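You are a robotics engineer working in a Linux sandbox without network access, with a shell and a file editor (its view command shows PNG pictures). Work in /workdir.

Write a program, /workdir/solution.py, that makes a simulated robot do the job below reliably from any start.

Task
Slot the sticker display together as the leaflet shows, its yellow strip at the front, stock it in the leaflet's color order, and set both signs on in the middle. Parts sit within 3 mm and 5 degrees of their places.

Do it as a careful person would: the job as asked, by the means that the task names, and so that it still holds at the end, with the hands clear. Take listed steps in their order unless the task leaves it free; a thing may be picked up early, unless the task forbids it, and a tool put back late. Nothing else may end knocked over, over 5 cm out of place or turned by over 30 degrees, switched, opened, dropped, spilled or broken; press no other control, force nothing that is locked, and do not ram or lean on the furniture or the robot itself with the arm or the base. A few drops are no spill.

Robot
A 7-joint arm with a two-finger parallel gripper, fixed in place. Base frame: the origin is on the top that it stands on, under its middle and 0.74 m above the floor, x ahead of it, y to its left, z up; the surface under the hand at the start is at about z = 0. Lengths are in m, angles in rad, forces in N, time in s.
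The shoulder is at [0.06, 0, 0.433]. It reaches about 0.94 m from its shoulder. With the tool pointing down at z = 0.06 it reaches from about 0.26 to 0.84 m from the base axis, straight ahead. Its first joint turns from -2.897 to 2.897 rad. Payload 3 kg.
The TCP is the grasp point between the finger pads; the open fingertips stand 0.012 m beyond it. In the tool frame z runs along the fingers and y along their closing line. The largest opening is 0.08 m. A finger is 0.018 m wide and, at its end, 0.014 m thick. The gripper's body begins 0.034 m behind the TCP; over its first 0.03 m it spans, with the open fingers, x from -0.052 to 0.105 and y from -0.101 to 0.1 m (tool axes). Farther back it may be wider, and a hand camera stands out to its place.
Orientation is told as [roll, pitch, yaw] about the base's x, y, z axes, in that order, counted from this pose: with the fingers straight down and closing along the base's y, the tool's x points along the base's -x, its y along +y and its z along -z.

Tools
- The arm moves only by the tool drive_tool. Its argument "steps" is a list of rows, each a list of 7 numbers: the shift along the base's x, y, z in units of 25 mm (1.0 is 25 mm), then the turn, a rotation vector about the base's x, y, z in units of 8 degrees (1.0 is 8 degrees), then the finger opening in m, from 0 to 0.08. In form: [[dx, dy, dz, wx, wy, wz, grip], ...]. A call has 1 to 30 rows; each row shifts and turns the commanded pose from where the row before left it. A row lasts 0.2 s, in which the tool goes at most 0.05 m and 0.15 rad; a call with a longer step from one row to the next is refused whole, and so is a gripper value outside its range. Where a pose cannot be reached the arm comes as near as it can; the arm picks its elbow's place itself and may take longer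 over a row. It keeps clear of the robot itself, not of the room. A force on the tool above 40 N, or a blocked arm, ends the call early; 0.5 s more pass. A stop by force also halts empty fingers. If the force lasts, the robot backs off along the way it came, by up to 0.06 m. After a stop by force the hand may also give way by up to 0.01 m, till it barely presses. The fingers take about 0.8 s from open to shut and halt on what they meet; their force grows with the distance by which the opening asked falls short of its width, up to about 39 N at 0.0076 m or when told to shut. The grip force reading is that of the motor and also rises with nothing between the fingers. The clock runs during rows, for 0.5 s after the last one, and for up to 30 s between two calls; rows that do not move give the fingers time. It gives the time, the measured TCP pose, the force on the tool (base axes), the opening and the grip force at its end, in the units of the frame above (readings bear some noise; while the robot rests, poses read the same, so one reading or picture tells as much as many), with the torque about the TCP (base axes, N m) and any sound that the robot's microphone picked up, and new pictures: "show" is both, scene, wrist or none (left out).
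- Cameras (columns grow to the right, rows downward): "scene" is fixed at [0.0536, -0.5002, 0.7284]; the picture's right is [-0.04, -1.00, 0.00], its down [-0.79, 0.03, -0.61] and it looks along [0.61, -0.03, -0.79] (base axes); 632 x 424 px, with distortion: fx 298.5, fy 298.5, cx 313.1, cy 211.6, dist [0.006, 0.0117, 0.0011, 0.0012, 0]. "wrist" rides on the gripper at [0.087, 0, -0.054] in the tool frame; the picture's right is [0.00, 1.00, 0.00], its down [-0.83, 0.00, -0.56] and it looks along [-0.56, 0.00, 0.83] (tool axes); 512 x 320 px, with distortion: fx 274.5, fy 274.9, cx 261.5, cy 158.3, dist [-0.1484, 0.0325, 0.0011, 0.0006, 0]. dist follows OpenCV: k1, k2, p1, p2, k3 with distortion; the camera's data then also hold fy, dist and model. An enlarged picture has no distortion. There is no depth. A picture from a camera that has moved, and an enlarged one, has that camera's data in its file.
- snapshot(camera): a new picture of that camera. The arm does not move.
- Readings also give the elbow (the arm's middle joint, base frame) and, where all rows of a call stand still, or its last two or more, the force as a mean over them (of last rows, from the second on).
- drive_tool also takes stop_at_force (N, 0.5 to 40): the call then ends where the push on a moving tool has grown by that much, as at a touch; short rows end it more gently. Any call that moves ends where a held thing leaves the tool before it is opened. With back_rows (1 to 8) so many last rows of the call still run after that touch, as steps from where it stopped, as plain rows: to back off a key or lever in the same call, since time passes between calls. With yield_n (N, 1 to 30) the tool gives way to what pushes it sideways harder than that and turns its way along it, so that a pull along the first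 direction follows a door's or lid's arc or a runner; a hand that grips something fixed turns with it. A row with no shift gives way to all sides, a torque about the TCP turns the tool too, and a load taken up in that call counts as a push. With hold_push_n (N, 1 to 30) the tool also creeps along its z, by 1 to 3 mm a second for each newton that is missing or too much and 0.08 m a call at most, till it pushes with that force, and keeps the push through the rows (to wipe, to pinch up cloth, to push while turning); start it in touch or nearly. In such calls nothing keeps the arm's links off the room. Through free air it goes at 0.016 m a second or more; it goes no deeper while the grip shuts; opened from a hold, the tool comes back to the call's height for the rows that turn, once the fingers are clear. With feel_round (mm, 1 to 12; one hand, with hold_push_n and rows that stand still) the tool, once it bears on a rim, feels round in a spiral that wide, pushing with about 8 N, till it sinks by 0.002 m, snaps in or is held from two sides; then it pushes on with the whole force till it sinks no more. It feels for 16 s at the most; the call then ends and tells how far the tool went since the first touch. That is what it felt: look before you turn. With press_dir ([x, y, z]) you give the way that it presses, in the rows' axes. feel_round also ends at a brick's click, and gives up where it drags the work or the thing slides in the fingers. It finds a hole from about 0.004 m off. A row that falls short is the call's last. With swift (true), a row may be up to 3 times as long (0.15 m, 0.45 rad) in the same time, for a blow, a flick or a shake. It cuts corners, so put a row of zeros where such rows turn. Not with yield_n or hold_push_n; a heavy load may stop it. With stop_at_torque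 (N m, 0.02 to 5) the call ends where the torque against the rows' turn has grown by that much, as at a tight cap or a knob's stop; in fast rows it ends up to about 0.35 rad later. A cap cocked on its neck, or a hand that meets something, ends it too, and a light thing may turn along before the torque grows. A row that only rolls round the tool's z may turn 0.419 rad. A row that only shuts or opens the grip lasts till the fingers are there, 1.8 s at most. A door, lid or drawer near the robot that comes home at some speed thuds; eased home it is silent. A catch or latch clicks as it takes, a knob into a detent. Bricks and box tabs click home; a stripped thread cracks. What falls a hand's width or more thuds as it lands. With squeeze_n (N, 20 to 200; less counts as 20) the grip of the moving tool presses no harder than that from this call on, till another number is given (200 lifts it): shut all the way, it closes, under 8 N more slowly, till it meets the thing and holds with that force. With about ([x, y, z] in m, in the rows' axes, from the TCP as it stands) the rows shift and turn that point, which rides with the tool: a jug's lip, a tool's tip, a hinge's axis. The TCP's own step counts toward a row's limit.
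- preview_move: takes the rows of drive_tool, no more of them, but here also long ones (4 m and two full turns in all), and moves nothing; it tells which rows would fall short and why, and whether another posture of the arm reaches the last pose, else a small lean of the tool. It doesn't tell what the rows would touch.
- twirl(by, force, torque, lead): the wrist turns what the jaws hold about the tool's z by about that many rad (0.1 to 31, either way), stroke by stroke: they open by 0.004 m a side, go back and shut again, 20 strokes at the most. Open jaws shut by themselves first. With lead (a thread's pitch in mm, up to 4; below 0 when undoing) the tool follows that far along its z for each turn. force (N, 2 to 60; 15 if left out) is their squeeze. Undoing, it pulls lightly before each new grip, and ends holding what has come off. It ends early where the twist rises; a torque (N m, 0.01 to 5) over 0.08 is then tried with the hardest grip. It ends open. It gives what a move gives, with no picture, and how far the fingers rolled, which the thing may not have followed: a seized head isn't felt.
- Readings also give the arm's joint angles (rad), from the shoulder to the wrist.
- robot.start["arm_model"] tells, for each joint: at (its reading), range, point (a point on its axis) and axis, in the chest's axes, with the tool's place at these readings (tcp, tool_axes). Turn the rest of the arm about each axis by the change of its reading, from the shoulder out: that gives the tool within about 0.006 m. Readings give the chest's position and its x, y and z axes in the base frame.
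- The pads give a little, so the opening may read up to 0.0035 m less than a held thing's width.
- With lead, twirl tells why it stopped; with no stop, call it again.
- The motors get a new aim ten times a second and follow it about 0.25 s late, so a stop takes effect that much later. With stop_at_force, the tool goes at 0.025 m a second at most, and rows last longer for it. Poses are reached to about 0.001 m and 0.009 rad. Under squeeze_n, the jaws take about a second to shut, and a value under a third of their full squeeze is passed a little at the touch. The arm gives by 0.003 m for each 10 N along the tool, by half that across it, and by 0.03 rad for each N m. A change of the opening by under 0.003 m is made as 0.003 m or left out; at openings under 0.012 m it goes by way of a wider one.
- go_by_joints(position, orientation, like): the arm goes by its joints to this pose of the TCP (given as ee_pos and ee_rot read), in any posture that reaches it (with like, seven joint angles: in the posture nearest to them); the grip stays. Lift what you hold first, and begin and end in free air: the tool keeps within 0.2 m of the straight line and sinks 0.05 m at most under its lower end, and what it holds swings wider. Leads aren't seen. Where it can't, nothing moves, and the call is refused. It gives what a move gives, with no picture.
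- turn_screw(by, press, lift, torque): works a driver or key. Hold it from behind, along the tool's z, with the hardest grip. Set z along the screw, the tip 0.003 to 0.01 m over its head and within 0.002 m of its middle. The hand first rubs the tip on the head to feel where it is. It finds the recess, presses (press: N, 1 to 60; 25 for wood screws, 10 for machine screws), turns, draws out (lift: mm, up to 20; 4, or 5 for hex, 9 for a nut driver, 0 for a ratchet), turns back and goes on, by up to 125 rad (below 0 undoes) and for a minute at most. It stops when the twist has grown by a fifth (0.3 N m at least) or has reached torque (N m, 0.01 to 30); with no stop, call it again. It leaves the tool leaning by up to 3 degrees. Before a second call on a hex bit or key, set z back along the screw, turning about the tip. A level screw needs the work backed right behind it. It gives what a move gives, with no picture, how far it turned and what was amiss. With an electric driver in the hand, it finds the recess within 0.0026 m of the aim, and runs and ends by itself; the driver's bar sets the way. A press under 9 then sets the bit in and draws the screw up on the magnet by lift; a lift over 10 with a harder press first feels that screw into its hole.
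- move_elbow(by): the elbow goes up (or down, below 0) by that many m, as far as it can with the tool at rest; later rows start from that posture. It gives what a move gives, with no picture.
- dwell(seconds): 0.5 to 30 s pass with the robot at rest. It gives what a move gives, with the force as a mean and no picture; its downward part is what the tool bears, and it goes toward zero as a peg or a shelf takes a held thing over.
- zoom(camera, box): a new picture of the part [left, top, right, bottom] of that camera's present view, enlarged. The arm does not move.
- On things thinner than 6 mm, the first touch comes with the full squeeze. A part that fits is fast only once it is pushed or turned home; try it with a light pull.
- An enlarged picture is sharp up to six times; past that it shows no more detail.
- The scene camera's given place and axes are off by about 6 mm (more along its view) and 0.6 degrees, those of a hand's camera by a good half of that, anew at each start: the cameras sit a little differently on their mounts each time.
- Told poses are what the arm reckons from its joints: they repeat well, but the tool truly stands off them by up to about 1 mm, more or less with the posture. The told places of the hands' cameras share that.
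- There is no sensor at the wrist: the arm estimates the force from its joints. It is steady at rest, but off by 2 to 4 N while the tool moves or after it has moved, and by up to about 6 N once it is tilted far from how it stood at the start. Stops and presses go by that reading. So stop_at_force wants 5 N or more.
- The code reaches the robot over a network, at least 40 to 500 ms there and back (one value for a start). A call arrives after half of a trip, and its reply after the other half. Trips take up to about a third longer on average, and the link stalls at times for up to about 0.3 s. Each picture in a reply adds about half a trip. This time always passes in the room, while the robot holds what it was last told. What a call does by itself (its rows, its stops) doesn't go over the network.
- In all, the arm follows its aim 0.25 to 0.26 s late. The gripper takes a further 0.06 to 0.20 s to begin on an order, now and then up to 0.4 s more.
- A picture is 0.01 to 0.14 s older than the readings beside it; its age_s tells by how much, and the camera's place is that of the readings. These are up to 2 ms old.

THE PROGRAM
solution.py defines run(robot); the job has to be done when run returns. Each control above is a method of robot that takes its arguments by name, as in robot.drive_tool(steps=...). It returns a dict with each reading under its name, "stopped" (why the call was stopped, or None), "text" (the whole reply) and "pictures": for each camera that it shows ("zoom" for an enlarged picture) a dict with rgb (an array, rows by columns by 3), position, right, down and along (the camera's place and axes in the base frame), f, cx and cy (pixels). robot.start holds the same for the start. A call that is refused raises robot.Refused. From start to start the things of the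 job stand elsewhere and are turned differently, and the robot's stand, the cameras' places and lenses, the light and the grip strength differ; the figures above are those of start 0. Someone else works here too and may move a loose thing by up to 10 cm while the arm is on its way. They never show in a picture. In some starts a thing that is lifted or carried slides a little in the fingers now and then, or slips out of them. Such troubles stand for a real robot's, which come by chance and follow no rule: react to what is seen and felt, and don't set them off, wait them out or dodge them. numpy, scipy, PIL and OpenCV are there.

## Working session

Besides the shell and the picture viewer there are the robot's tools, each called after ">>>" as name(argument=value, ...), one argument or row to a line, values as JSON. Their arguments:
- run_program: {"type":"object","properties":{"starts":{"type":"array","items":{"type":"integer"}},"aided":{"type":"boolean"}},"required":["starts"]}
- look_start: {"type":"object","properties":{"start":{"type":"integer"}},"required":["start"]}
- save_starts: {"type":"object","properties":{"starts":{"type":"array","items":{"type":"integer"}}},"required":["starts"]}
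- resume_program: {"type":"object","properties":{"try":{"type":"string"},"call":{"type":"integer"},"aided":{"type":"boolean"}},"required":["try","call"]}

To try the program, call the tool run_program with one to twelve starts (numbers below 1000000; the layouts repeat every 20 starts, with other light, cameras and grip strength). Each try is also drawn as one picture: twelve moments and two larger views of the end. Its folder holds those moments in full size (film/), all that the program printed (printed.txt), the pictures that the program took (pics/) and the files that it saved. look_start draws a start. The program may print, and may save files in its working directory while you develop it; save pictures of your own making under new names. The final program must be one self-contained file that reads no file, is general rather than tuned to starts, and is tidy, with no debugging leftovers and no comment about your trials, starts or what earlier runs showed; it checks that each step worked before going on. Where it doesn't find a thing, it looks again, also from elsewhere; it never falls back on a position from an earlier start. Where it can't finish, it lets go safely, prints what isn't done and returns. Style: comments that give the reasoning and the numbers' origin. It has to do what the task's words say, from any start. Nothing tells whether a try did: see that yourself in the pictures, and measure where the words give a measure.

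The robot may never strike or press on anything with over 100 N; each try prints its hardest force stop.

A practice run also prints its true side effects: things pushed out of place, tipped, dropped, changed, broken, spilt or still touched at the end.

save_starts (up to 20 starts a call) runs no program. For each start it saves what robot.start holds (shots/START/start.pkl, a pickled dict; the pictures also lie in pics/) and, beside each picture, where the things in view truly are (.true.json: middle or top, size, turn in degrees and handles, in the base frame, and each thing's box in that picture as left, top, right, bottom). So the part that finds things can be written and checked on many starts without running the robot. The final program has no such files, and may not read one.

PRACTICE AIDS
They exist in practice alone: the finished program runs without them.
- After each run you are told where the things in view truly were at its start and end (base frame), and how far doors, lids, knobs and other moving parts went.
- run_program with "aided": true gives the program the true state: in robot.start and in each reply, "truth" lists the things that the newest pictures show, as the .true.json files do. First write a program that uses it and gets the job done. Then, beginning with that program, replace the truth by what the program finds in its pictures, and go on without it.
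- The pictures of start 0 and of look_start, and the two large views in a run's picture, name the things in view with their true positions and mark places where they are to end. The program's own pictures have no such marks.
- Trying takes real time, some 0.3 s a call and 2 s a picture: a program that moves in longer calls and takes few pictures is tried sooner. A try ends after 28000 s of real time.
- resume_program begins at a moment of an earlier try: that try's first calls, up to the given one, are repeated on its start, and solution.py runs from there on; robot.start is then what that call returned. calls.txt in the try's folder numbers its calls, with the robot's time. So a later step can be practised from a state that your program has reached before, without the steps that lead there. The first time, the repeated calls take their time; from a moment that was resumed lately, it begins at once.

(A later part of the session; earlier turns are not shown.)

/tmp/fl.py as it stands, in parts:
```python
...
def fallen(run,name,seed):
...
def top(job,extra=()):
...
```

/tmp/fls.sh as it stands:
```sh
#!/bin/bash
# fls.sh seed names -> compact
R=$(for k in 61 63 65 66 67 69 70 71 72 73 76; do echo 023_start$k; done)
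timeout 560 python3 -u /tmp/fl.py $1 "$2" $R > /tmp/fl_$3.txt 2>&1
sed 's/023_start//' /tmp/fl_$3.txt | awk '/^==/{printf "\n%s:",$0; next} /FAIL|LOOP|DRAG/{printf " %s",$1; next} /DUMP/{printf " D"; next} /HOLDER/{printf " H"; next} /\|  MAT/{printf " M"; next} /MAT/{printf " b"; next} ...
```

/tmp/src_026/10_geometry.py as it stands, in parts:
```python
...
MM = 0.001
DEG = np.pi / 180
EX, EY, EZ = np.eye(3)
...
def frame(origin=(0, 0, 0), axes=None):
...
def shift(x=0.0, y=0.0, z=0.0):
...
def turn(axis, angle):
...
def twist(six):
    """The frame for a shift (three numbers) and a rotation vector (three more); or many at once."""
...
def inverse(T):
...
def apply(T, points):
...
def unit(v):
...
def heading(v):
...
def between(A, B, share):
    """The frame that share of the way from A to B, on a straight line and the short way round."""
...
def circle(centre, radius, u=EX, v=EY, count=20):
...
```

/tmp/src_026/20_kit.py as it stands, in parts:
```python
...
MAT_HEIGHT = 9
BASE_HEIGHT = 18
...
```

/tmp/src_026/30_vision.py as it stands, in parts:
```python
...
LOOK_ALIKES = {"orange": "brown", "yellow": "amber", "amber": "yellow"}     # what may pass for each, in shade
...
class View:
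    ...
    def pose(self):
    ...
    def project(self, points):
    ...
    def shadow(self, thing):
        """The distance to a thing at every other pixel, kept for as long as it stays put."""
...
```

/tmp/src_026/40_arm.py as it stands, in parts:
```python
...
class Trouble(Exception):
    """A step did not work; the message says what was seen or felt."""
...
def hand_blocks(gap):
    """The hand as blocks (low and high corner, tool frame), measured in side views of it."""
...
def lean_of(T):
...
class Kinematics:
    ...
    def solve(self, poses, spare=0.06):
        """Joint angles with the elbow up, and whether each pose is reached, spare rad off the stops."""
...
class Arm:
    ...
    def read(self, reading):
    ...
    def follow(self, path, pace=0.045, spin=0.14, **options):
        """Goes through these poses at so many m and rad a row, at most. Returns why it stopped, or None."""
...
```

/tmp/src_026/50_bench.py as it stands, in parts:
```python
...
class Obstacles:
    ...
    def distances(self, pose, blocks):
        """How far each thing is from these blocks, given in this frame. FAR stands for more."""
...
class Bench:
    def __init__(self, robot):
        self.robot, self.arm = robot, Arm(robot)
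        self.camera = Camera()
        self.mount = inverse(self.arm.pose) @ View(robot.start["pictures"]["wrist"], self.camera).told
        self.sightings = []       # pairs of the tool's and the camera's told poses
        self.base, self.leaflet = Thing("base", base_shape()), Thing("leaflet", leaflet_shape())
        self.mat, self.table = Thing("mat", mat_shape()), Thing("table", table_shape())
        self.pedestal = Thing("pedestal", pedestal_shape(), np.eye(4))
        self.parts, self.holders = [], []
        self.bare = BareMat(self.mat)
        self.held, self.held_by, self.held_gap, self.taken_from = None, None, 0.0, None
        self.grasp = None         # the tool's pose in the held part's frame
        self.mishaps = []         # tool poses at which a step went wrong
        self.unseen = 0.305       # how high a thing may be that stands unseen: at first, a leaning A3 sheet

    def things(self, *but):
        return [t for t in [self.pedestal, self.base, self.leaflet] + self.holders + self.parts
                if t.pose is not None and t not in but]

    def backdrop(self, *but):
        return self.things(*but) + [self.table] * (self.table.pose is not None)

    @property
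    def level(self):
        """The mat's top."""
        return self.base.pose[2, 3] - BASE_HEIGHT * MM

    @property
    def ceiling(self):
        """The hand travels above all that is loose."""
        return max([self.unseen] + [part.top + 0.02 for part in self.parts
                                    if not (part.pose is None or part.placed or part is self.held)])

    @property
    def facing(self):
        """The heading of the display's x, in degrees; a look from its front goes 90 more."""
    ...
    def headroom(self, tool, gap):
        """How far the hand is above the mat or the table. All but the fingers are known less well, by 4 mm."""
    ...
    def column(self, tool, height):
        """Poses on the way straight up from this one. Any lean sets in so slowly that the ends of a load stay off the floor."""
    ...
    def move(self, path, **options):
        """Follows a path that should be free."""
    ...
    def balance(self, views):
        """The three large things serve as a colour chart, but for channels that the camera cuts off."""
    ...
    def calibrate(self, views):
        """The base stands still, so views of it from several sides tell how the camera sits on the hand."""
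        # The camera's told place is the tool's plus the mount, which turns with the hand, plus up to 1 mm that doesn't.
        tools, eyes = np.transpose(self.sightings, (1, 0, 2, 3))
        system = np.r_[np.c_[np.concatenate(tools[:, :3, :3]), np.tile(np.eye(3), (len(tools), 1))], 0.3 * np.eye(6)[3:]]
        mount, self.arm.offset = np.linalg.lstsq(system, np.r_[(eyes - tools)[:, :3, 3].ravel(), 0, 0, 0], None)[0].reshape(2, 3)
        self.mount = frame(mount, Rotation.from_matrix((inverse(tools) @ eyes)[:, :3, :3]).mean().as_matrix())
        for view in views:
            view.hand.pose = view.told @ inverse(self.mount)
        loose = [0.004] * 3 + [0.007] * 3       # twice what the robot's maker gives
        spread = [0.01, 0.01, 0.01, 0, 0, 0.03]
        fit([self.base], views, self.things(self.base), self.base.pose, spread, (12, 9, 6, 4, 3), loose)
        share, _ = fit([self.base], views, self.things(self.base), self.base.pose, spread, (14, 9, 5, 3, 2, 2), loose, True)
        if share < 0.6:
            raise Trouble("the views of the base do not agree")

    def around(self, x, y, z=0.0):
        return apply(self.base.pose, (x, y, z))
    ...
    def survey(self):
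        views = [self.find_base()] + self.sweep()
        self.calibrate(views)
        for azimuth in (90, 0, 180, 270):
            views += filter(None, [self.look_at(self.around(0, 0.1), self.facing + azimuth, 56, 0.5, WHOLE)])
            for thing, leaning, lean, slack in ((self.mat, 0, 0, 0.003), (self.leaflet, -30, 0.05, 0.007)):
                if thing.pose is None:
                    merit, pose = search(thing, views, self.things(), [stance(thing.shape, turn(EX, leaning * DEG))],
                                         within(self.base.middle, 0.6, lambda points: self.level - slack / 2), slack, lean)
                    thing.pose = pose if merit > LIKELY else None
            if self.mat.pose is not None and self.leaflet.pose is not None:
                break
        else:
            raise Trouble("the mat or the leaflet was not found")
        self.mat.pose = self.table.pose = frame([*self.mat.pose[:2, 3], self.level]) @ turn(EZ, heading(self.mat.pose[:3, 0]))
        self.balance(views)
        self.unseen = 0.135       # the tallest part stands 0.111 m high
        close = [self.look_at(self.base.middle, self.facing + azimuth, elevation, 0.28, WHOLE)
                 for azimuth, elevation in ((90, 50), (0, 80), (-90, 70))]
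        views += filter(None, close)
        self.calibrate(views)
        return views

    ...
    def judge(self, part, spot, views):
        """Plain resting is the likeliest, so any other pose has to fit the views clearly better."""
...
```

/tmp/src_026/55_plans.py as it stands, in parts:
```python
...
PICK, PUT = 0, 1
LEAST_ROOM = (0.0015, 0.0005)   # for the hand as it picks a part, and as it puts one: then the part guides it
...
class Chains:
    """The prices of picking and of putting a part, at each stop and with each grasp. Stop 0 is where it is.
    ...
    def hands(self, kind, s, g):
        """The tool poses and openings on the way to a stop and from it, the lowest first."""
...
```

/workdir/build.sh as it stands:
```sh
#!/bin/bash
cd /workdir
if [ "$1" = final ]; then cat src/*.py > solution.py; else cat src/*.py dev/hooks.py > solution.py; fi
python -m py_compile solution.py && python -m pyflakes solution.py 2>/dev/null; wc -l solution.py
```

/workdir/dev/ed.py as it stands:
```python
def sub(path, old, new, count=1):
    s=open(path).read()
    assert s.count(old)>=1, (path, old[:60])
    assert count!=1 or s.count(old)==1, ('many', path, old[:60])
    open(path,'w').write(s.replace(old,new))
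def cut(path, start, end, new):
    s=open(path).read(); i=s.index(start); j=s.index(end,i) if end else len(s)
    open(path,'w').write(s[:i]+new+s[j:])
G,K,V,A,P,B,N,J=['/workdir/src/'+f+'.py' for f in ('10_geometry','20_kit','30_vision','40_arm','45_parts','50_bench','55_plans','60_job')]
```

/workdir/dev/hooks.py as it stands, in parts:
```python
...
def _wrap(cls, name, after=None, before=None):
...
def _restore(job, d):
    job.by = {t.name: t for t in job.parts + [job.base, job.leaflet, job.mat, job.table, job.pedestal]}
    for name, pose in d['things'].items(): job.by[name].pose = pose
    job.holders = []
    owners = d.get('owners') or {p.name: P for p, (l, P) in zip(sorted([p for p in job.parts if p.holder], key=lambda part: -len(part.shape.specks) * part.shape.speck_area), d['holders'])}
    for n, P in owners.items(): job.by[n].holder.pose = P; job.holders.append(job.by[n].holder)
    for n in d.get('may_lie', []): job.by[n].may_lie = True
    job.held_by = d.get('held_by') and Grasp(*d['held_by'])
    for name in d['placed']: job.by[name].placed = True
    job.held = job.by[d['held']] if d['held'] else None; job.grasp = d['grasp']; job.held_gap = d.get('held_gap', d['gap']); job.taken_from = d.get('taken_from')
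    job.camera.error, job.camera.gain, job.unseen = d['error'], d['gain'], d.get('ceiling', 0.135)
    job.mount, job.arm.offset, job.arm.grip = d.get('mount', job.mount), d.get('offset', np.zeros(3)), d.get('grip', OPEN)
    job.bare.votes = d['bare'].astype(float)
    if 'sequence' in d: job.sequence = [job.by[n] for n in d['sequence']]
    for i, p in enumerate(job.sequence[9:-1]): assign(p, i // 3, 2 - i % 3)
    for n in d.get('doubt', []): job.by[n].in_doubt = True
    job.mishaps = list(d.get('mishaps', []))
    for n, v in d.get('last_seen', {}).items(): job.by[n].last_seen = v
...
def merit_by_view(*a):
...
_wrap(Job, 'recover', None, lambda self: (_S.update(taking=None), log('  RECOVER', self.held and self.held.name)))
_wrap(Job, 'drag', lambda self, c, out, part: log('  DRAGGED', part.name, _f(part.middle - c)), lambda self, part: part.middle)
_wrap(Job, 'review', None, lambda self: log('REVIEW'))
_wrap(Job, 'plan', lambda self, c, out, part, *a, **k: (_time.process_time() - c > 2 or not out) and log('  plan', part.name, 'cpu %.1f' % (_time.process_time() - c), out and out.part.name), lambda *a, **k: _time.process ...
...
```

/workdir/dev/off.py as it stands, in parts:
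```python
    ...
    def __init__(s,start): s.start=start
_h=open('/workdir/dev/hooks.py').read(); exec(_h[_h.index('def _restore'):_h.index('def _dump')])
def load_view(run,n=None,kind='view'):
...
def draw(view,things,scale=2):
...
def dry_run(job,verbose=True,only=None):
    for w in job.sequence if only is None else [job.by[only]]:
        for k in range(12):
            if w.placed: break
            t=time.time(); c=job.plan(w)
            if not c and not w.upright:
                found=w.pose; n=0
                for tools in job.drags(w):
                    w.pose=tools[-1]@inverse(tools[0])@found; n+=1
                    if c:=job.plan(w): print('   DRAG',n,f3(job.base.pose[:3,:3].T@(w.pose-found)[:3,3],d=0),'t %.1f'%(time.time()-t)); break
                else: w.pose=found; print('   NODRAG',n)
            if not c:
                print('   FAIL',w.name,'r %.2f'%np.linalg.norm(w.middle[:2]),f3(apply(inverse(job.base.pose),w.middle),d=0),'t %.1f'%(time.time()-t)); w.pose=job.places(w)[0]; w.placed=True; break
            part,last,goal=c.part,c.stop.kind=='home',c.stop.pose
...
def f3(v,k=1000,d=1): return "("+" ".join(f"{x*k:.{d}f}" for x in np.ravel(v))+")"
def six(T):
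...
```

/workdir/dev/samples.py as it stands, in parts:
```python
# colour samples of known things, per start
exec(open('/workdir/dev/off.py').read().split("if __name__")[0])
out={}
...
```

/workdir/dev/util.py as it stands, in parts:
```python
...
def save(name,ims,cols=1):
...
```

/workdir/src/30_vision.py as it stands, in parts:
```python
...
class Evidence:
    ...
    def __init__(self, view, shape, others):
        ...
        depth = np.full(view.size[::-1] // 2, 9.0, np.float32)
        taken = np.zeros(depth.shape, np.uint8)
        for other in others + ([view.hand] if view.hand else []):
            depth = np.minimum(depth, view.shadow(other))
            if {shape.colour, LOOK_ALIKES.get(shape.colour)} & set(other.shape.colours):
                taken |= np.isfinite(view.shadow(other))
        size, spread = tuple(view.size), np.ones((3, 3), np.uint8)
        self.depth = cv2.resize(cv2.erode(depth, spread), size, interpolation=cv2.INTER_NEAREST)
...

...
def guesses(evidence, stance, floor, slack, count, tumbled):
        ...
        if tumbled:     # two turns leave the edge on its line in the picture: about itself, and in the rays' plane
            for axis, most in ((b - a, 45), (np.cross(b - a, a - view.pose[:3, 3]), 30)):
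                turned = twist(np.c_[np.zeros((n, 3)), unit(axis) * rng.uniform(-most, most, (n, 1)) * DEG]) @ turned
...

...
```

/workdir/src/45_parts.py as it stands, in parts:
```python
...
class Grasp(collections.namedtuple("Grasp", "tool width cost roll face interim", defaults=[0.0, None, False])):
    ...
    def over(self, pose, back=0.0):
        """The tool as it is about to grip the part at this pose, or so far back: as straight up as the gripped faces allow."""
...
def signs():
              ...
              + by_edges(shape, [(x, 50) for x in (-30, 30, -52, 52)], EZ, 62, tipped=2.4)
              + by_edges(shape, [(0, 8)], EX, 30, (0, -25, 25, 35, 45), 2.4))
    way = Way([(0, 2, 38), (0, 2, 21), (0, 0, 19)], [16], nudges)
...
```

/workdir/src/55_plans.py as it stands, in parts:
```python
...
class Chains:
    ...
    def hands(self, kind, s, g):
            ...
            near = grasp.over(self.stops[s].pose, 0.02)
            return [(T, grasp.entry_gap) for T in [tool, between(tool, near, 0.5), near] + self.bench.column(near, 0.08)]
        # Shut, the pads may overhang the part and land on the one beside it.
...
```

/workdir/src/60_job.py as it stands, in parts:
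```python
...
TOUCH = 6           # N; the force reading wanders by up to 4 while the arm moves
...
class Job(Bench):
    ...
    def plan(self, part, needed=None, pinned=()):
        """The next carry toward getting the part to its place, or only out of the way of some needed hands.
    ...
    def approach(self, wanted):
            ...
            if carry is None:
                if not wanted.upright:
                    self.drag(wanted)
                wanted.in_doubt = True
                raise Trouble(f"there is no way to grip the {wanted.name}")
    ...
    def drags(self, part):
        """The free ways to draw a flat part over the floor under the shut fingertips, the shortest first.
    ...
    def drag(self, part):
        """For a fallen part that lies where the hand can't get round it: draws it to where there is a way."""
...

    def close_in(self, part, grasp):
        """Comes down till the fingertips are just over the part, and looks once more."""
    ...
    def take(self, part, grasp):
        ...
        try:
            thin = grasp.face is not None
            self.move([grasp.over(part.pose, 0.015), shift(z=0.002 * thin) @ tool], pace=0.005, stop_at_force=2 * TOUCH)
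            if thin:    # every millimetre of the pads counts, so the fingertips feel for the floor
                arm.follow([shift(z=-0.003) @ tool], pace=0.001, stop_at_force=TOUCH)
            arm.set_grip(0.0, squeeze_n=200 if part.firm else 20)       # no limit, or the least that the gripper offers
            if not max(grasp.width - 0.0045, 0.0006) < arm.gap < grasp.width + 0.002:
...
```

```bash
cd /workdir && grep -n "def drag" src/60_job.py && grep -h "NODRAG\|^==" /tmp/fl_a.txt /tmp/fl_b.txt | grep -B1 NODRAG | grep -v '^--' | paste - - | cut -c1-140; grep -A4 "start65 1 right\|start71 1 small" /tmp/fl_a.txt /tmp/fl_b.txt | cut -c1-190
```

```text
268:    def drags(self, part):
289:    def drag(self, part):
== 023_start65 1 left side (-198 117 -15) r 0.33 dir -52 room 8	   NODRAG 2
== 023_start67 1 left side (-176 116 -15) r 0.35 dir -35 room 3	   NODRAG 4
== 023_start72 1 left side (48 135 -15) r 0.49 dir 48 room 14	   NODRAG 0
== 023_start76 1 left side (-211 129 -15) r 0.37 dir 26 room 3	   NODRAG 0
== 023_start63 1 right side (-199 123 -15) r 0.38 dir -12 room 15	   NODRAG 3
== 023_start61 1 small sign (69 113 -14) r 0.60 dir -8 room 20	   NODRAG 1
== 023_start72 1 small sign (90 115 -14) r 0.54 dir 67 room 20	   NODRAG 2
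/tmp/fl_a.txt:== 023_start65 1 right side (-188 123 -15) r 0.34 dir 67 room 6
/tmp/fl_a.txt-   right side |  DUMP(-254 131 -14)[0. 1. 0.] (19 10 1) w 69 lean 0 0 roll 0 price 1.98 open 79 t 0.6
/tmp/fl_a.txt-   right side |  DUMP(-254 131 -14)[0. 1. 0.] (35 9 93) w 30 lean 0 0 roll 0 price 1.87 open 41 t 0.6
/tmp/fl_a.txt-   right side |  DUMP(-254 131 -13)[0. 1. 0.] (35 8 93) w 30 lean 0 0 roll 0 price 1.87 open 41 t 0.6
/tmp/fl_a.txt-   right side |  DUMP(-254 131 -12)[0. 1. 0.] (35 8 93) w 30 lean 0 0 roll 0 price 1.87 open 41 t 0.6
--
/tmp/fl_b.txt:== 023_start71 1 small sign (10 172 -14) r 0.51 dir 9 room 11
/tmp/fl_b.txt-   small sign |  DUMP(-171 121 -12)[ 0.   1.  -0.1] (7 11 26) w 35 lean 0 0 roll 0 price 0.62 open 49 t 0.5
/tmp/fl_b.txt-   small sign |  DUMP(-171 121 -11)[ 0.   1.  -0.1] (-3 9 14) w 33 lean 0 0 roll 0 price 0.21 open 45 t 0.6
/tmp/fl_b.txt-   small sign |  DUMP(-171 121 -11)[ 0.   1.  -0.1] (-3 8 14) w 33 lean 0 0 roll 0 price 0.21 open 45 t 0.6
/tmp/fl_b.txt-   small sign |  DUMP(-171 121 -11)[ 0.   1.  -0.1] (-3 8 14) w 33 lean 0 0 roll 0 price 0.21 open 45 t 0.6
```

```bash
cd /workdir && cat > /tmp/t4.py <<'E'
import sys; sys.argv=sys.argv[:1]
exec(open('/tmp/fl.py').read())
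ims=[]
for run,name in (('65','left side'),('67','left side'),('72','left side'),('76','left side'),('63','right side'),('65','right side'),('61','small sign'),('72','small sign'),('71','small sign')):
    job,p=fallen('023_start'+run,name,1); im=top(job)
    q=apply(inverse(job.base.pose),apply(p.pose,p.shape.skin))[:,:2]*1000*[1,-1]+[400,300]
    for u in q.astype(int): cv2.circle(im,tuple(u),1,(255,255,255),-1)
    cv2.putText(im,run+name,(4,40),0,0.8,(255,0,255),2)
    ims.append(cv2.resize(im[20:420,20:800],None,fx=0.62,fy=0.62,interpolation=cv2.INTER_AREA))
save('a',ims,3)
E
python3 /tmp/t4.py >/dev/null
```

```text
(no output)
```

View /workdir/v/a.png

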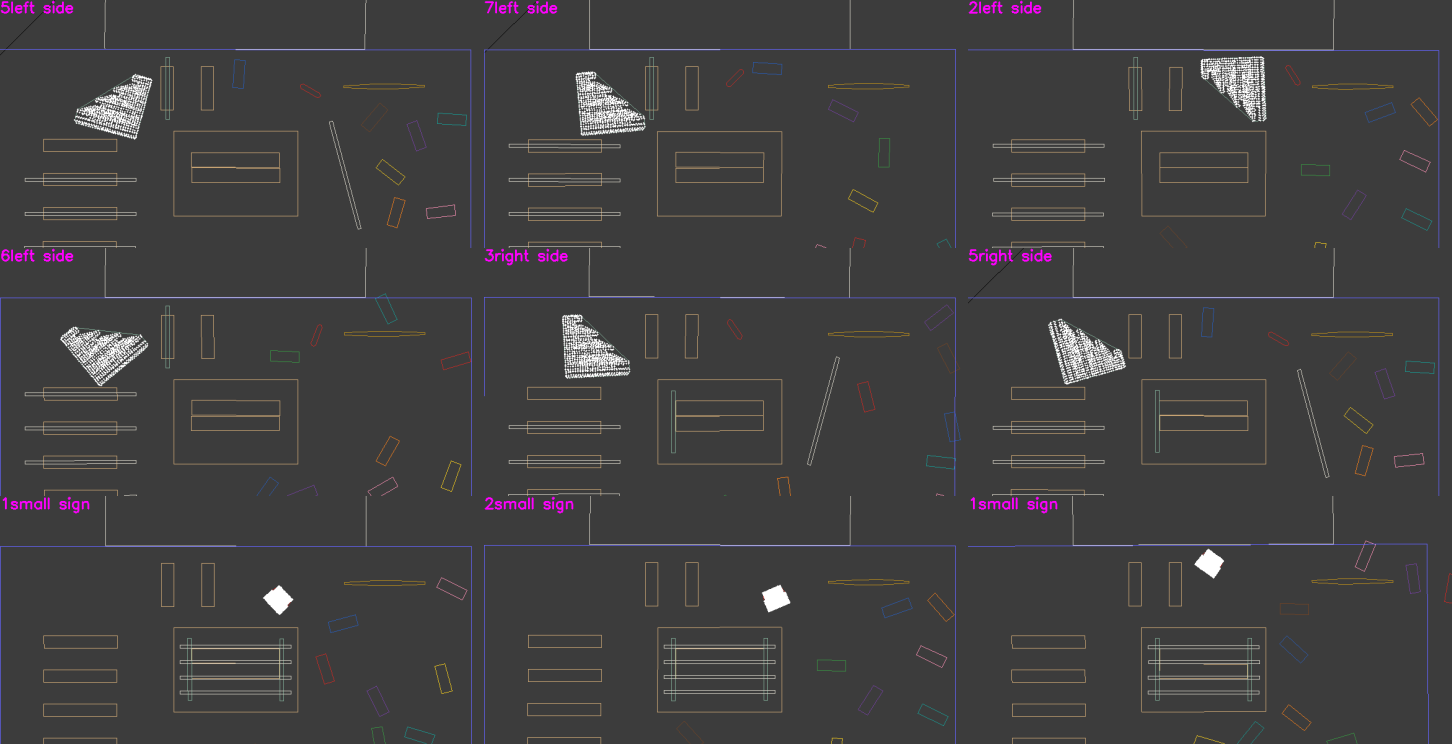

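```bash
cd /workdir && cat > /tmp/t5.py <<'E'
import sys; args=sys.argv[1:]; sys.argv=sys.argv[:1]
exec(open('/tmp/fl.py').read())
fc=Chains.first_carry
def w(self):
    t=time.time(); c=fc(self)
    print('     chains',self.part.name,'stops',len(self.stops),'grasps',len(self.grasps),'picks0',np.isfinite(self.prices[PICK,0]).sum(),'checked',len(self.checks),'->',c and (c.stop.kind,round(c.price,1),[b.name for b in c.blockers]),'t %.1f'%(time.time()-t)); return c
Chains.first_carry=w
for run in args[1:]:
    job,p=fallen('023_start'+run,args[0],1)
    c=job.plan(p)
    if c and c.stop.kind=='dump':
        p.pose=c.stop.pose; print('  after dump'); c=job.plan(p)
E
python3 /tmp/t5.py "small sign" 61 72 71 | cut -c1-170
```

```text
== 023_start61 1 small sign (69 113 -14) r 0.60 dir -8 room 20
     chains small sign stops 3 grasps 46 picks0 4 checked 2 -> None t 0.0
     chains small sign stops 147 grasps 46 picks0 0 checked 6 -> None t 0.0
     chains small sign stops 49 grasps 42 picks0 8 checked 374 -> None t 1.5
== 023_start72 1 small sign (90 115 -14) r 0.54 dir 67 room 20
     chains small sign stops 3 grasps 46 picks0 4 checked 2 -> None t 0.0
     chains small sign stops 147 grasps 46 picks0 0 checked 6 -> None t 0.0
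     chains small sign stops 49 grasps 42 picks0 10 checked 491 -> None t 1.4
== 023_start71 1 small sign (10 172 -14) r 0.51 dir 9 room 11
     chains small sign stops 3 grasps 46 picks0 4 checked 2 -> None t 0.0
     chains small sign stops 147 grasps 46 picks0 0 checked 6 -> None t 0.0
     chains small sign stops 49 grasps 42 picks0 29 checked 15 -> ('dump', np.float64(3.6), []) t 0.2
  after dump
     chains small sign stops 3 grasps 46 picks0 4 checked 2 -> None t 0.0
     chains small sign stops 147 grasps 46 picks0 4 checked 14 -> None t 0.2
     chains small sign stops 49 grasps 36 picks0 28 checked 6 -> ('dump', np.float64(3.2), []) t 0.1
```

```bash
cd /workdir && cat > /tmp/t6.py <<'E'
import sys; args=sys.argv[1:]; sys.argv=sys.argv[:1]
exec(open('/tmp/fl.py').read())
L=[]
fc=Chains.first_carry
def w(self):
    L.append(self); self.hope=self.prices.copy(); return fc(self)
Chains.first_carry=w
def why(C,job,key):
    kind,s,g=key; hands=C.hands(*key); r=np.min([C.obstacles.distances(T,hand_blocks(gap)) for T,gap in hands],axis=0)
    T=hands[0][0]
    return ('PICK','PUT')[kind],s,C.stops[s].kind,f3(apply(inverse(job.base.pose),C.stops[s].pose[:3,3]),d=0),'up%.0f'%C.stops[s].pose[2,2],'g',g,'lean %.0f'%(lean_of(T)/DEG),'price %.1f'%C.prices[key],'head %.1f'%(1000*job.headroom(*hands[0])),'reach',job.arm.chain.solve([T])[1][0],[C.obstacles.things[i].name for i in np.nonzero(r<LEAST_ROOM[kind])[0]]
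job,p=fallen('023_start61','small sign',1); job.plan(p); C=L[-1]
for key in [k for k in C.checks if k[0]==PICK and np.isfinite(C.prices[k])][:4]+[k for k in C.checks if k[0]==PUT][:5]: print(*why(C,job,key))
job,p=fallen('023_start71','small sign',1); p.pose=job.plan(p).stop.pose; L.clear(); job.plan(p); C=L[1]
for key in C.checks: print(*why(C,job,key))
up=[s for s in range(len(C.stops)) if C.stops[s].pose[2,2]>0.99]
print([ (g,np.isfinite(C.hope[PUT,up,g]).sum(), np.isfinite(C.hope[PICK,0,g])) for g in range(30,46)])
E
python3 /tmp/t6.py | cut -c1-400
```

```text
== 023_start61 1 small sign (69 113 -14) r 0.60 dir -8 room 20
PICK 0 mat (80 124 -12) up-0 g 31 lean 0 price 3.9 head 0.8 reach True []
PICK 0 mat (80 124 -12) up-0 g 37 lean 0 price 3.9 head 0.8 reach True []
PICK 0 mat (80 124 -12) up-0 g 12 lean 0 price 8.6 head 0.8 reach True ['blue box']
PICK 0 mat (80 124 -12) up-0 g 15 lean 25 price 8.8 head 0.8 reach True ['blue box']
PUT 5 dump (-178 131 -13) up-0 g 31 lean 0 price inf head -0.2 reach True []
PUT 5 dump (-178 131 -13) up-0 g 37 lean 0 price inf head -0.2 reach True []
PUT 45 dump (-167 120 -13) up-0 g 37 lean 0 price inf head -0.2 reach True []
PUT 45 dump (-167 120 -13) up-0 g 31 lean 0 price inf head -0.2 reach True []
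PUT 9 dump (-186 131 -13) up-0 g 37 lean 0 price inf head -0.2 reach True []
== 023_start71 1 small sign (10 172 -14) r 0.51 dir 9 room 11
PICK 0 mat (-171 121 -12) up-0 g 36 lean 50 price inf head 1.1 reach True ['leaflet']
PICK 0 mat (-171 121 -12) up-0 g 34 lean 47 price inf head 1.1 reach True ['leaflet']
PICK 0 mat (-171 121 -12) up-0 g 31 lean 0 price 4.3 head 1.1 reach True []
PUT 95 mat (-172 126 -12) up-0 g 31 lean 0 price 0.1 head 1.1 reach True []
PICK 95 mat (-172 126 -12) up-0 g 36 lean 50 price 5.2 head 1.1 reach True []
PUT 1 home (-0 -37 12) up1 g 36 lean 48 price inf head 3.2 reach True ['low step', 'high step', 'left side', 'right side', 'middle rail', 'rear rail', 'back panel']
PICK 0 mat (-171 121 -12) up-0 g 30 lean 0 price 4.6 head 1.1 reach True []
PUT 55 mat (-183 127 -12) up-0 g 30 lean 0 price 0.1 head 1.1 reach True []
PICK 55 mat (-183 127 -12) up-0 g 34 lean 47 price 4.9 head 1.1 reach True []
PUT 1 home (-0 -37 12) up1 g 34 lean 51 price inf head -2.6 reach True ['low step', 'high step', 'left side', 'right side', 'middle rail', 'rear rail', 'back panel']
PUT 51 mat (-176 133 -12) up-0 g 31 lean 0 price 0.1 head 1.1 reach True []
PICK 51 mat (-176 133 -12) up-0 g 36 lean 50 price inf head 1.1 reach True ['holder']
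PICK 51 mat (-176 133 -12) up-0 g 34 lean 47 price 4.9 head 1.1 reach True []
PUT 2 home (-0 -37 12) up1 g 34 lean 51 price inf head -2.7 reach False ['yellow box', 'teal box']
[(30, np.int64(0), np.True_), (31, np.int64(0), np.True_), (32, np.int64(0), np.True_), (33, np.int64(0), np.True_), (34, np.int64(2), np.True_), (35, np.int64(50), np.False_), (36, np.int64(2), np.True_), (37, np.int64(50), np.False_), (38, np.int64(0), np.False_), (39, np.int64(0), np.False_), (40, np.int64(0), np.False_), (41, np.int64(0), np.False_), (42, np.int64(50), np.False_), (43, np.int6
```

```bash
cd /workdir && cat > /tmp/e.py <<'E'
exec(open('/workdir/dev/ed.py').read())
sub(B,'''    @property
    def level(self):
        """The mat's top."""
        return self.base.pose[2, 3] - BASE_HEIGHT * MM

''','')
sub(B,'''        self.parts, self.holders = [], []
''','''        self.parts, self.holders = [], []
        self.level = MAT_HEIGHT * MM      # the mat's top
''')
sub(B,'''            raise Trouble("the views of the base do not agree")
''','''            raise Trouble("the views of the base do not agree")
        self.level = self.base.pose[2, 3] - BASE_HEIGHT * MM
''')
sub(B,'''        self.mat.pose = self.table.pose = frame([*self.mat.pose[:2, 3], self.level]) @ turn(EZ, heading(self.mat.pose[:3, 0]))
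        self.balance(views)
''','''        self.balance(views)
''')
sub(B,'''        self.calibrate(views)
        return views
''','''        self.calibrate(views)
        self.mat.pose = self.table.pose = frame([*self.mat.pose[:2, 3], self.level]) @ turn(EZ, heading(self.mat.pose[:3, 0]))
        return views
''')
sub('/workdir/dev/hooks.py',"    job.holders = []\n","    job.holders = []\n    if job.mat.pose is not None: job.level = job.mat.pose[2, 3]\n")
E
python3 /tmp/e.py; grep -n "self.level\|\.level\b" src/*.py | wc -l; sed -n '/def survey/,/return views/p' src/50_bench.py
(/tmp/fls.sh 1 "left side,right side" a > /tmp/o_a.txt &  /tmp/fls.sh 1 "small sign" b > /tmp/o_b.txt; /tmp/fls.sh 2 "small sign" c >> /tmp/o_b.txt; wait); cat /tmp/o_a.txt /tmp/o_b.txt | sed 's/(.*room [0-9]*//' | paste - - -
```

```text
14
    def survey(self):
        views = [self.find_base()] + self.sweep()
        self.calibrate(views)
        for azimuth in (90, 0, 180, 270):
            views += filter(None, [self.look_at(self.around(0, 0.1), self.facing + azimuth, 56, 0.5, WHOLE)])
            for thing, leaning, lean, slack in ((self.mat, 0, 0, 0.003), (self.leaflet, -30, 0.05, 0.007)):
                if thing.pose is None:
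                    merit, pose = search(thing, views, self.things(), [stance(thing.shape, turn(EX, leaning * DEG))],
                                         within(self.base.middle, 0.6, lambda points: self.level - slack / 2), slack, lean)
                    thing.pose = pose if merit > LIKELY else None
            if self.mat.pose is not None and self.leaflet.pose is not None:
                break
        else:
            raise Trouble("the mat or the leaflet was not found")
        self.balance(views)
        self.unseen = 0.135       # the tallest part stands 0.111 m high
        close = [self.look_at(self.base.middle, self.facing + azimuth, elevation, 0.28, WHOLE)
                 for azimuth, elevation in ((90, 50), (0, 80), (-90, 70))]
        views += filter(None, close)
        self.calibrate(views)
        self.mat.pose = self.table.pose = frame([*self.mat.pose[:2, 3], self.level]) @ turn(EZ, heading(self.mat.pose[:3, 0]))
        return views
	== 61 1 left side : b M M .	== 63 1 left side : b M b b M M .
== 65 1 left side : NODRAG FAIL	== 66 1 left side : b M b b M M .	== 67 1 left side : b b M b M M M .
== 69 1 left side : b M M M .	== 70 1 left side : b M M M .	== 71 1 left side : D b M b b M M .
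== 72 1 left side : D b b M b b b M M .	== 73 1 left side : b M M .	== 76 1 left side : M M M .
== 61 1 right side : b M M .	== 63 1 right side : M M M .	== 65 1 right side : D D D D D D D D D D D D LOOP
== 66 1 right side : b M b M M M .	== 67 1 right side : b M b M M .	== 69 1 right side : M M M .
== 70 1 right side : M b M M .	== 71 1 right side : b M M .	== 72 1 right side : b b b M b b M M .
== 73 1 right side : b M M M .	== 76 1 right side : b M b M M .	== 61 1 small sign : D M b .
== 63 1 small sign : D M b b b .	== 65 1 small sign : M b .	== 66 1 small sign : b b M b .
== 67 1 small sign : b M .	== 69 1 small sign : D M b b .	== 70 1 small sign : b b M b .
== 71 1 small sign : D D D D D D D D D D D D LOOP	== 72 1 small sign : D M b .	== 73 1 small sign : b M b b .
== 76 1 small sign : b M b b .	== 61 2 small sign : M b .	== 63 2 small sign : D b M b b b .
== 65 2 small sign : b M b .	== 66 2 small sign : D M b .	== 67 2 small sign : M .
== 69 2 small sign : D b b .	== 70 2 small sign : b D M b .	== 71 2 small sign : D D D D D D D D D D D D LOOP
== 72 2 small sign : b D b .	== 73 2 small sign : M b b .	== 76 2 small sign : b b D b M b b .
```

```bash
cd /workdir && cat > /tmp/e.py <<'E'
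exec(open('/workdir/dev/ed.py').read())
cut(J,'    def drags(self, part):','    def close_in(','')
sub(J,'''                if not wanted.upright:
                    self.drag(wanted)
''','')
cut('/workdir/dev/hooks.py',"_wrap(Job, 'drag'","_wrap(Job, 'review'",'')
cut('/workdir/dev/off.py',"            if not c and not w.upright:","            if not c:\n",'')
E
python3 /tmp/e.py; cat > /tmp/t7.py <<'E'
import sys; sys.argv=sys.argv[:1]
exec(open('/tmp/t6.py').read().split("job,p=fallen")[0].split("\n",1)[1])
job,_=load_view('026_start97',226,'state'); p=job.by['header sign']; job.plan(p); C=L[1]
print(six(inverse(job.base.pose)@p.pose), p.bottom, job.level)
for g,G in enumerate(C.grasps):
    if abs(G.width-0.03)<1e-4 and lean_of(G.over(p.pose))<1.2: print(*why(C,job,(PICK,0,g)), 'hope %.1f'%C.hope[PICK,0,g], f3((inverse(job.base.pose)@G.over(p.pose))[:3,3],d=0))
E
python3 /tmp/t7.py | cut -c1-250
```

```text
(-11.4 54.8 -12.6)(-13.4 -121.7 -130.0) 0.005420155468311009 0.008480619566647911
PICK 0 mat (-11 55 -13) up0 g 118 lean 9 price inf head -2.8 reach True ['base', 'high step', 'left side', 'right side', 'middle rail', 'rear rail', 'back panel', 'small sign'] hope 4.3 (-10 62 -4)
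PICK 0 mat (-11 55 -13) up0 g 119 lean 9 price inf head -2.8 reach True ['base', 'high step', 'left side', 'right side', 'rear rail', 'back panel'] hope 4.1 (-10 62 -4)
PICK 0 mat (-11 55 -13) up0 g 120 lean 32 price inf head -2.2 reach True ['base', 'low step', 'high step', 'left side', 'right side', 'front rail', 'middle rail', 'rear rail', 'back panel', 'small sign'] hope 4.6 (-9 62 -1)
PICK 0 mat (-11 55 -13) up0 g 121 lean 32 price inf head -2.2 reach True ['base', 'low step', 'high step', 'left side', 'right side', 'middle rail', 'rear rail', 'back panel'] hope 4.5 (-9 62 -1)
PICK 0 mat (-11 55 -13) up0 g 122 lean 20 price inf head -1.5 reach True ['base', 'right side', 'rear rail', 'back panel'] hope 4.4 (-9 62 -1)
PICK 0 mat (-11 55 -13) up0 g 123 lean 20 price inf head -1.5 reach True ['base', 'right side', 'back panel'] hope 4.3 (-9 62 -1)
PICK 0 mat (-11 55 -13) up0 g 124 lean 30 price inf head -1.8 reach True ['base', 'right side', 'back panel'] hope 4.6 (-9 61 -1)
PICK 0 mat (-11 55 -13) up0 g 125 lean 30 price inf head -1.8 reach True ['base', 'right side', 'back panel'] hope 4.5 (-9 61 -1)
PICK 0 mat (-11 55 -13) up0 g 126 lean 40 price inf head -2.1 reach True ['base', 'back panel'] hope 4.8 (-9 62 -1)
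PICK 0 mat (-11 55 -13) up0 g 127 lean 40 price inf head -13.5 reach True ['base'] hope inf (-9 62 -1)
```

```bash
cd /workdir && cat > /tmp/t8.py <<'E'
exec(open('/workdir/dev/off.py').read().split("if __name__")[0])
job,_=load_view('026_start97',226,'state'); p=job.by['header sign']
ns=[n for n in (int(f[-7:-4]) for f in sorted(glob.glob('/workdir/runs/026_start97/view*.pkl'))) if 217<=n<=224][-3:]; ims=[]
views=[]
for n in ns:
    _,v=load_view('026_start97',n); v.camera=job.camera; views.append(v); ims.append(draw(v,job.things(),1))
others=job.backdrop(p); print(ns,merit_by_view(p,p.pose,views,others),[f3(apply(inverse(job.base.pose),v.pose[:3,3]),d=0) for v in views])
save('a',ims,3)
E
python3 /tmp/t8.py
```

```text
[219, 221, 224] 1.4036212183839027 ['(-114 182 234)', '(-28 -40 234)', '(117 147 233)']
```

View /workdir/v/a.png

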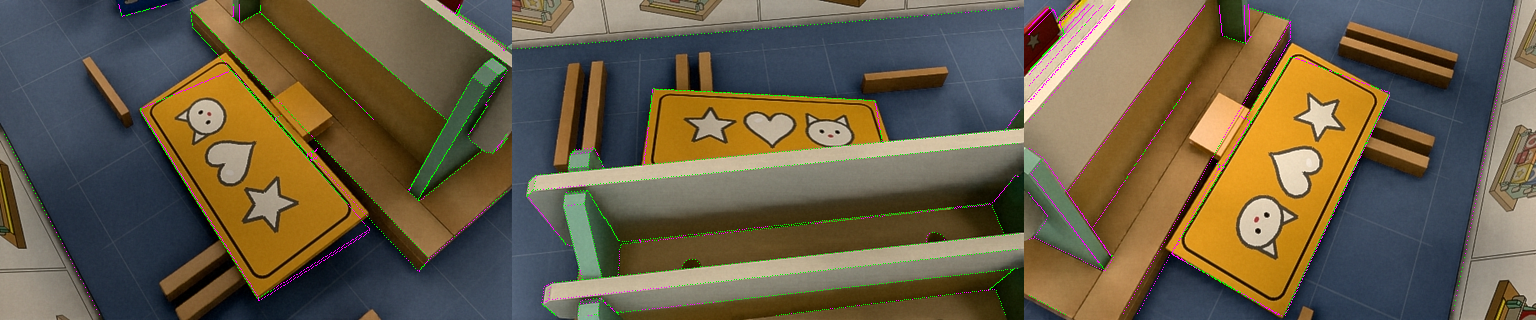

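```bash
cd /workdir && cat > /tmp/e.py <<'E'
exec(open('/workdir/dev/ed.py').read())
sub(V,'''        taken = np.zeros(depth.shape, np.uint8)
''','''        taken, alike = np.zeros(depth.shape, np.uint8), [shape.colour, LOOK_ALIKES.get(shape.colour, shape.colour)]
''')
sub(V,'''            if {shape.colour, LOOK_ALIKES.get(shape.colour)} & set(other.shape.colours):
                taken |= np.isfinite(view.shadow(other))
''','''            if other.shape.colour in alike:
                taken |= np.isfinite(view.shadow(other))
            elif set(alike) & set(other.shape.colours):     # only its print, such as the base's yellow strip
                pixels = view.project(apply(other.pose, other.shape.specks[np.isin(other.shape.paints, alike), 0]))
                cv2.fillConvexPoly(taken, cv2.convexHull(np.round(pixels / 2).astype(np.int32)), 1)
''')
sub(V,"np.cross(b - a, a - view.pose[:3, 3]), 30))","np.cross(b - a, a - view.pose[:3, 3]), 45))")
sub(V,"for axis, most in ((b - a, 45), (np.cross(b - a, a - view.pose[:3, 3]), 45)):\n                turned = twist(np.c_[np.zeros((n, 3)), unit(axis) * rng.uniform(-most, most, (n, 1)) * DEG]) @ turned",
 "for axis in (b - a, np.cross(b - a, a - view.pose[:3, 3])):\n                turned = twist(np.c_[np.zeros((n, 3)), unit(axis) * rng.uniform(-45, 45, (n, 1)) * DEG]) @ turned")
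E
python3 /tmp/e.py; cat > /tmp/t9.py <<'E'
exec(open('/workdir/dev/off.py').read().split("if __name__")[0])
ims=[]
for run,st,ns,name in (('026_start97',226,(219,221,224),'header sign'),('026_start94',179,(185,187,190),'header sign')):
    job,_=load_view(run,st,'state'); p=job.by[name]; p.pose=None; p.may_lie=True; views=[]
    for n in ns:
        _,v=load_view(run,n); v.camera=job.camera; views.append(v)
    t=time.time(); ok=job.judge(p,apply(job.base.pose,(0,0.085,0)),views)
    print(run,ok,ok and (six(inverse(job.base.pose)@p.pose),merit_by_view(p,p.pose,views,job.backdrop(p))),'t %.1f'%(time.time()-t))
    ims+=[draw(v,job.things(),1) for v in views]
    if ok: dry_run(job,True,name)
save('a',ims,3)
E
python3 /tmp/t9.py
```

```text
026_start97 True ('(-7.8 56.3 8.4)(-12.9 -137.3 -111.5)', np.float64(1.6329577635539183)) t 2.0
   FAIL header sign r 0.49 (-6 96 -0) t 0.5
026_start94 True ('(33.9 45.7 27.8)(62.3 -0.3 -168.9)', np.float64(1.3094540298435027)) t 2.1
   header sign |  MAT(-82 -114 -18)[0. 0. 1.] (-48 0 82) w 3 lean 5 45 roll 0 price 2.26 open 24 t 0.6
   header sign |   (0 0 76) w 3 lean 0 0 roll 0 price 0.04 open 24 t 0.1
```

View /workdir/v/a.png

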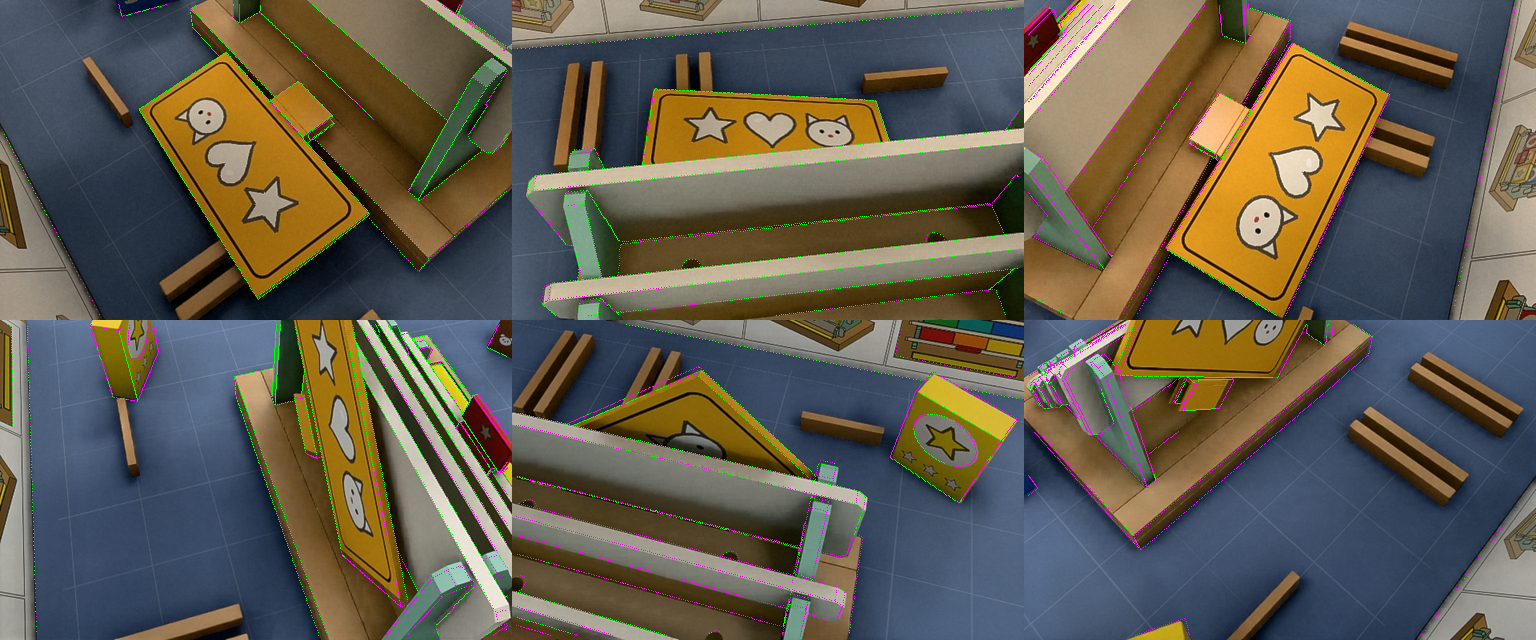

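```bash
cd /workdir && cat > /tmp/t7.py <<'E'
import sys; sys.argv=sys.argv[:1]
exec(open('/tmp/t6.py').read().split("job,p=fallen")[0].split("\n",1)[1])
job,_=load_view('026_start97',226,'state'); p=job.by['header sign']
p.pose=job.base.pose@twist(np.r_[np.array([-7.8,56.3,8.4])*MM,np.array([-12.9,-137.3,-111.5])*DEG])
job.plan(p); C=L[1]
for g,G in enumerate(C.grasps):
    if abs(G.width-0.03)<1e-4 and lean_of(G.over(p.pose))<1.2: print(*why(C,job,(PICK,0,g))[5:], 'hope %.1f'%C.hope[PICK,0,g], f3((inverse(job.base.pose)@G.over(p.pose))[:3,3],d=0))
print(len(C.checks),[ (len(c.grasps),len(c.checks)) for c in L])
for key in list(C.checks)[:12]: print(*why(C,job,key))
E
python3 /tmp/t7.py | cut -c1-200
```

```text
g 118 lean 12 price inf head 15.5 reach True ['base', 'left side', 'right side', 'back panel'] hope 4.3 (-6 65 15)
g 119 lean 12 price inf head 15.5 reach True ['base', 'left side', 'right side', 'back panel'] hope 4.2 (-6 65 15)
g 120 lean 17 price inf head 17.5 reach True ['base', 'high step', 'left side', 'right side', 'rear rail', 'back panel', 'small sign'] hope 4.4 (-6 66 17)
g 121 lean 17 price inf head 17.5 reach True ['base', 'high step', 'left side', 'right side', 'rear rail', 'back panel'] hope 4.2 (-6 66 17)
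g 122 lean 35 price inf head 16.5 reach True ['base'] hope 4.7 (-6 66 17)
g 123 lean 35 price inf head 13.9 reach True ['base'] hope 4.6 (-6 66 17)
g 124 lean 45 price inf head 16.9 reach True ['base'] hope 4.9 (-6 66 18)
g 125 lean 45 price inf head -5.8 reach True ['base'] hope 4.7 (-6 66 18)
g 126 lean 55 price inf head 14.6 reach True ['base', 'leaflet'] hope inf (-6 66 18)
g 127 lean 55 price inf head -25.0 reach True ['base', 'leaflet'] hope inf (-6 66 18)
28 [(138, 0), (138, 28), (33, 27)]
PICK 0 mat (-8 56 8) up-0 g 46 lean 12 price inf head 1.1 reach True ['base', 'high step', 'rear rail', 'back panel']
PICK 0 mat (-8 56 8) up-0 g 55 lean 12 price inf head 8.7 reach True ['holder', 'rear rail', 'back panel']
PICK 0 mat (-8 56 8) up-0 g 119 lean 12 price inf head 15.5 reach True ['base', 'left side', 'right side', 'back panel']
PICK 0 mat (-8 56 8) up-0 g 118 lean 12 price inf head 15.5 reach True ['base', 'left side', 'right side', 'back panel']
PICK 0 mat (-8 56 8) up-0 g 64 lean 12 price inf head -1.7 reach True ['base', 'high step', 'right side', 'rear rail', 'back panel']
PICK 0 mat (-8 56 8) up-0 g 73 lean 12 price inf head 11.5 reach True ['left side', 'rear rail', 'back panel']
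PICK 0 mat (-8 56 8) up-0 g 47 lean 12 price inf head 1.1 reach True ['base', 'high step', 'rear rail', 'back panel', 'blue box']
PICK 0 mat (-8 56 8) up-0 g 56 lean 12 price inf head 8.7 reach True ['holder', 'rear rail', 'back panel']
PICK 0 mat (-8 56 8) up-0 g 121 lean 17 price inf head 17.5 reach True ['base', 'high step', 'left side', 'right side', 'rear rail', 'back panel']
PICK 0 mat (-8 56 8) up-0 g 50 lean 20 price inf head 2.6 reach True ['base', 'high step', 'rear rail', 'back panel']
PICK 0 mat (-8 56 8) up-0 g 65 lean 12 price inf head -1.7 reach True ['base', 'high step', 'right side', 'rear rail', 'back panel', 'blue box']
PICK 0 mat (-8 56 8) up-0 g 74 lean 12 price inf head 11.5 reach True ['left side', 'rear rail', 'back panel']
```

```bash
cd /workdir && cat > /tmp/e.py <<'E'
exec(open('/workdir/dev/ed.py').read())
sub(P,'''    @property
    def gap(self):
        """Wide enough''','''    @property
    def feel(self):
        """On a plate's edges every millimetre of the pads counts, so the fingertips feel for the floor, from this far up."""
        return 0.0 if self.face is None else 0.003

    @property
    def gap(self):
        """Wide enough''')
sub(N,'''            return [(T, grasp.entry_gap) for T in [tool, between(tool, near, 0.5), near] + self.bench.column(near, 0.08)]''',
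'''            way = [shift(z=grasp.feel) @ tool, between(tool, near, 0.5), near]
            return [(T, grasp.entry_gap) for T in way + self.bench.column(near, 0.08)]''')
sub(J,'''            thin = grasp.face is not None
            self.move([grasp.over(part.pose, 0.015), shift(z=0.002 * thin) @ tool], pace=0.005, stop_at_force=2 * TOUCH)
            if thin:    # every millimetre of the pads counts, so the fingertips feel for the floor
                arm.follow([shift(z=-0.003) @ tool], pace=0.001, stop_at_force=TOUCH)
''','''            self.move([grasp.over(part.pose, 0.015), shift(z=grasp.feel) @ tool], pace=0.005, stop_at_force=2 * TOUCH)
            if grasp.feel:
                arm.follow([shift(z=-grasp.feel) @ tool], pace=0.001, stop_at_force=TOUCH)
''')
sub(P,"EX, 30, (0, -25, 25, 35, 45), 2.4)","EX, 30, (0, -25, 25, 35), 2.4)")
E
python3 /tmp/e.py; cat > /tmp/t7.py <<'E'
import sys; sys.argv=sys.argv[:1]
exec(open('/tmp/fl.py').read())
job,_=load_view('026_start97',226,'state'); p=job.by['header sign']
p.pose=job.base.pose@twist(np.r_[np.array([-7.8,56.3,8.4])*MM,np.array([-12.9,-137.3,-111.5])*DEG])
dry_run(job,True,'header sign')
E
python3 /tmp/t7.py | cut -c1-200
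```

```text
   header sign |  MAT(-223 168 -13)[ 0.  1. -0.] (0 11 8) w 30 lean 35 25 roll 0 price 3.44 open 37 t 1.4
   header sign |  HOLDER(-210 56 46)[-1.   0.2  0. ] (-30 13 49) w 62 lean 45 35 roll 0 price 3.20 open 77 t 0.7
   header sign |  MAT(-152 -53 -18)[0. 0. 1.] (-48 0 82) w 3 lean 46 45 roll 0 price 3.07 open 24 t 0.5
   header sign |   (0 0 76) w 3 lean 0 0 roll 0 price 0.17 open 24 t 0.1
```

```bash
cd /workdir && cat > dev/cfg.json <<'E'
{"real": 1200, "scene": 0, "resume": [["/workdir/runs/026_start97",226],["/workdir/runs/026_start94",179],["/workdir/runs/026_start91",94]], "skip": "box", "until": "front rail"}
E
./build.sh; grep -E "^(226|179|94) " runs/026_start9[741]/calls.txt | cut -c1-120
```

```text
2495 solution.py
runs/026_start91/calls.txt:94 244.8 s drive_tool
runs/026_start94/calls.txt:94 195.7 s drive_tool
runs/026_start94/calls.txt:179 373.2 s drive_tool
runs/026_start94/calls.txt:226 521.6 s drive_tool
runs/026_start97/calls.txt:94 215.3 s drive_tool
runs/026_start97/calls.txt:179 413.9 s zoom
runs/026_start97/calls.txt:226 542.9 s drive_tool
```

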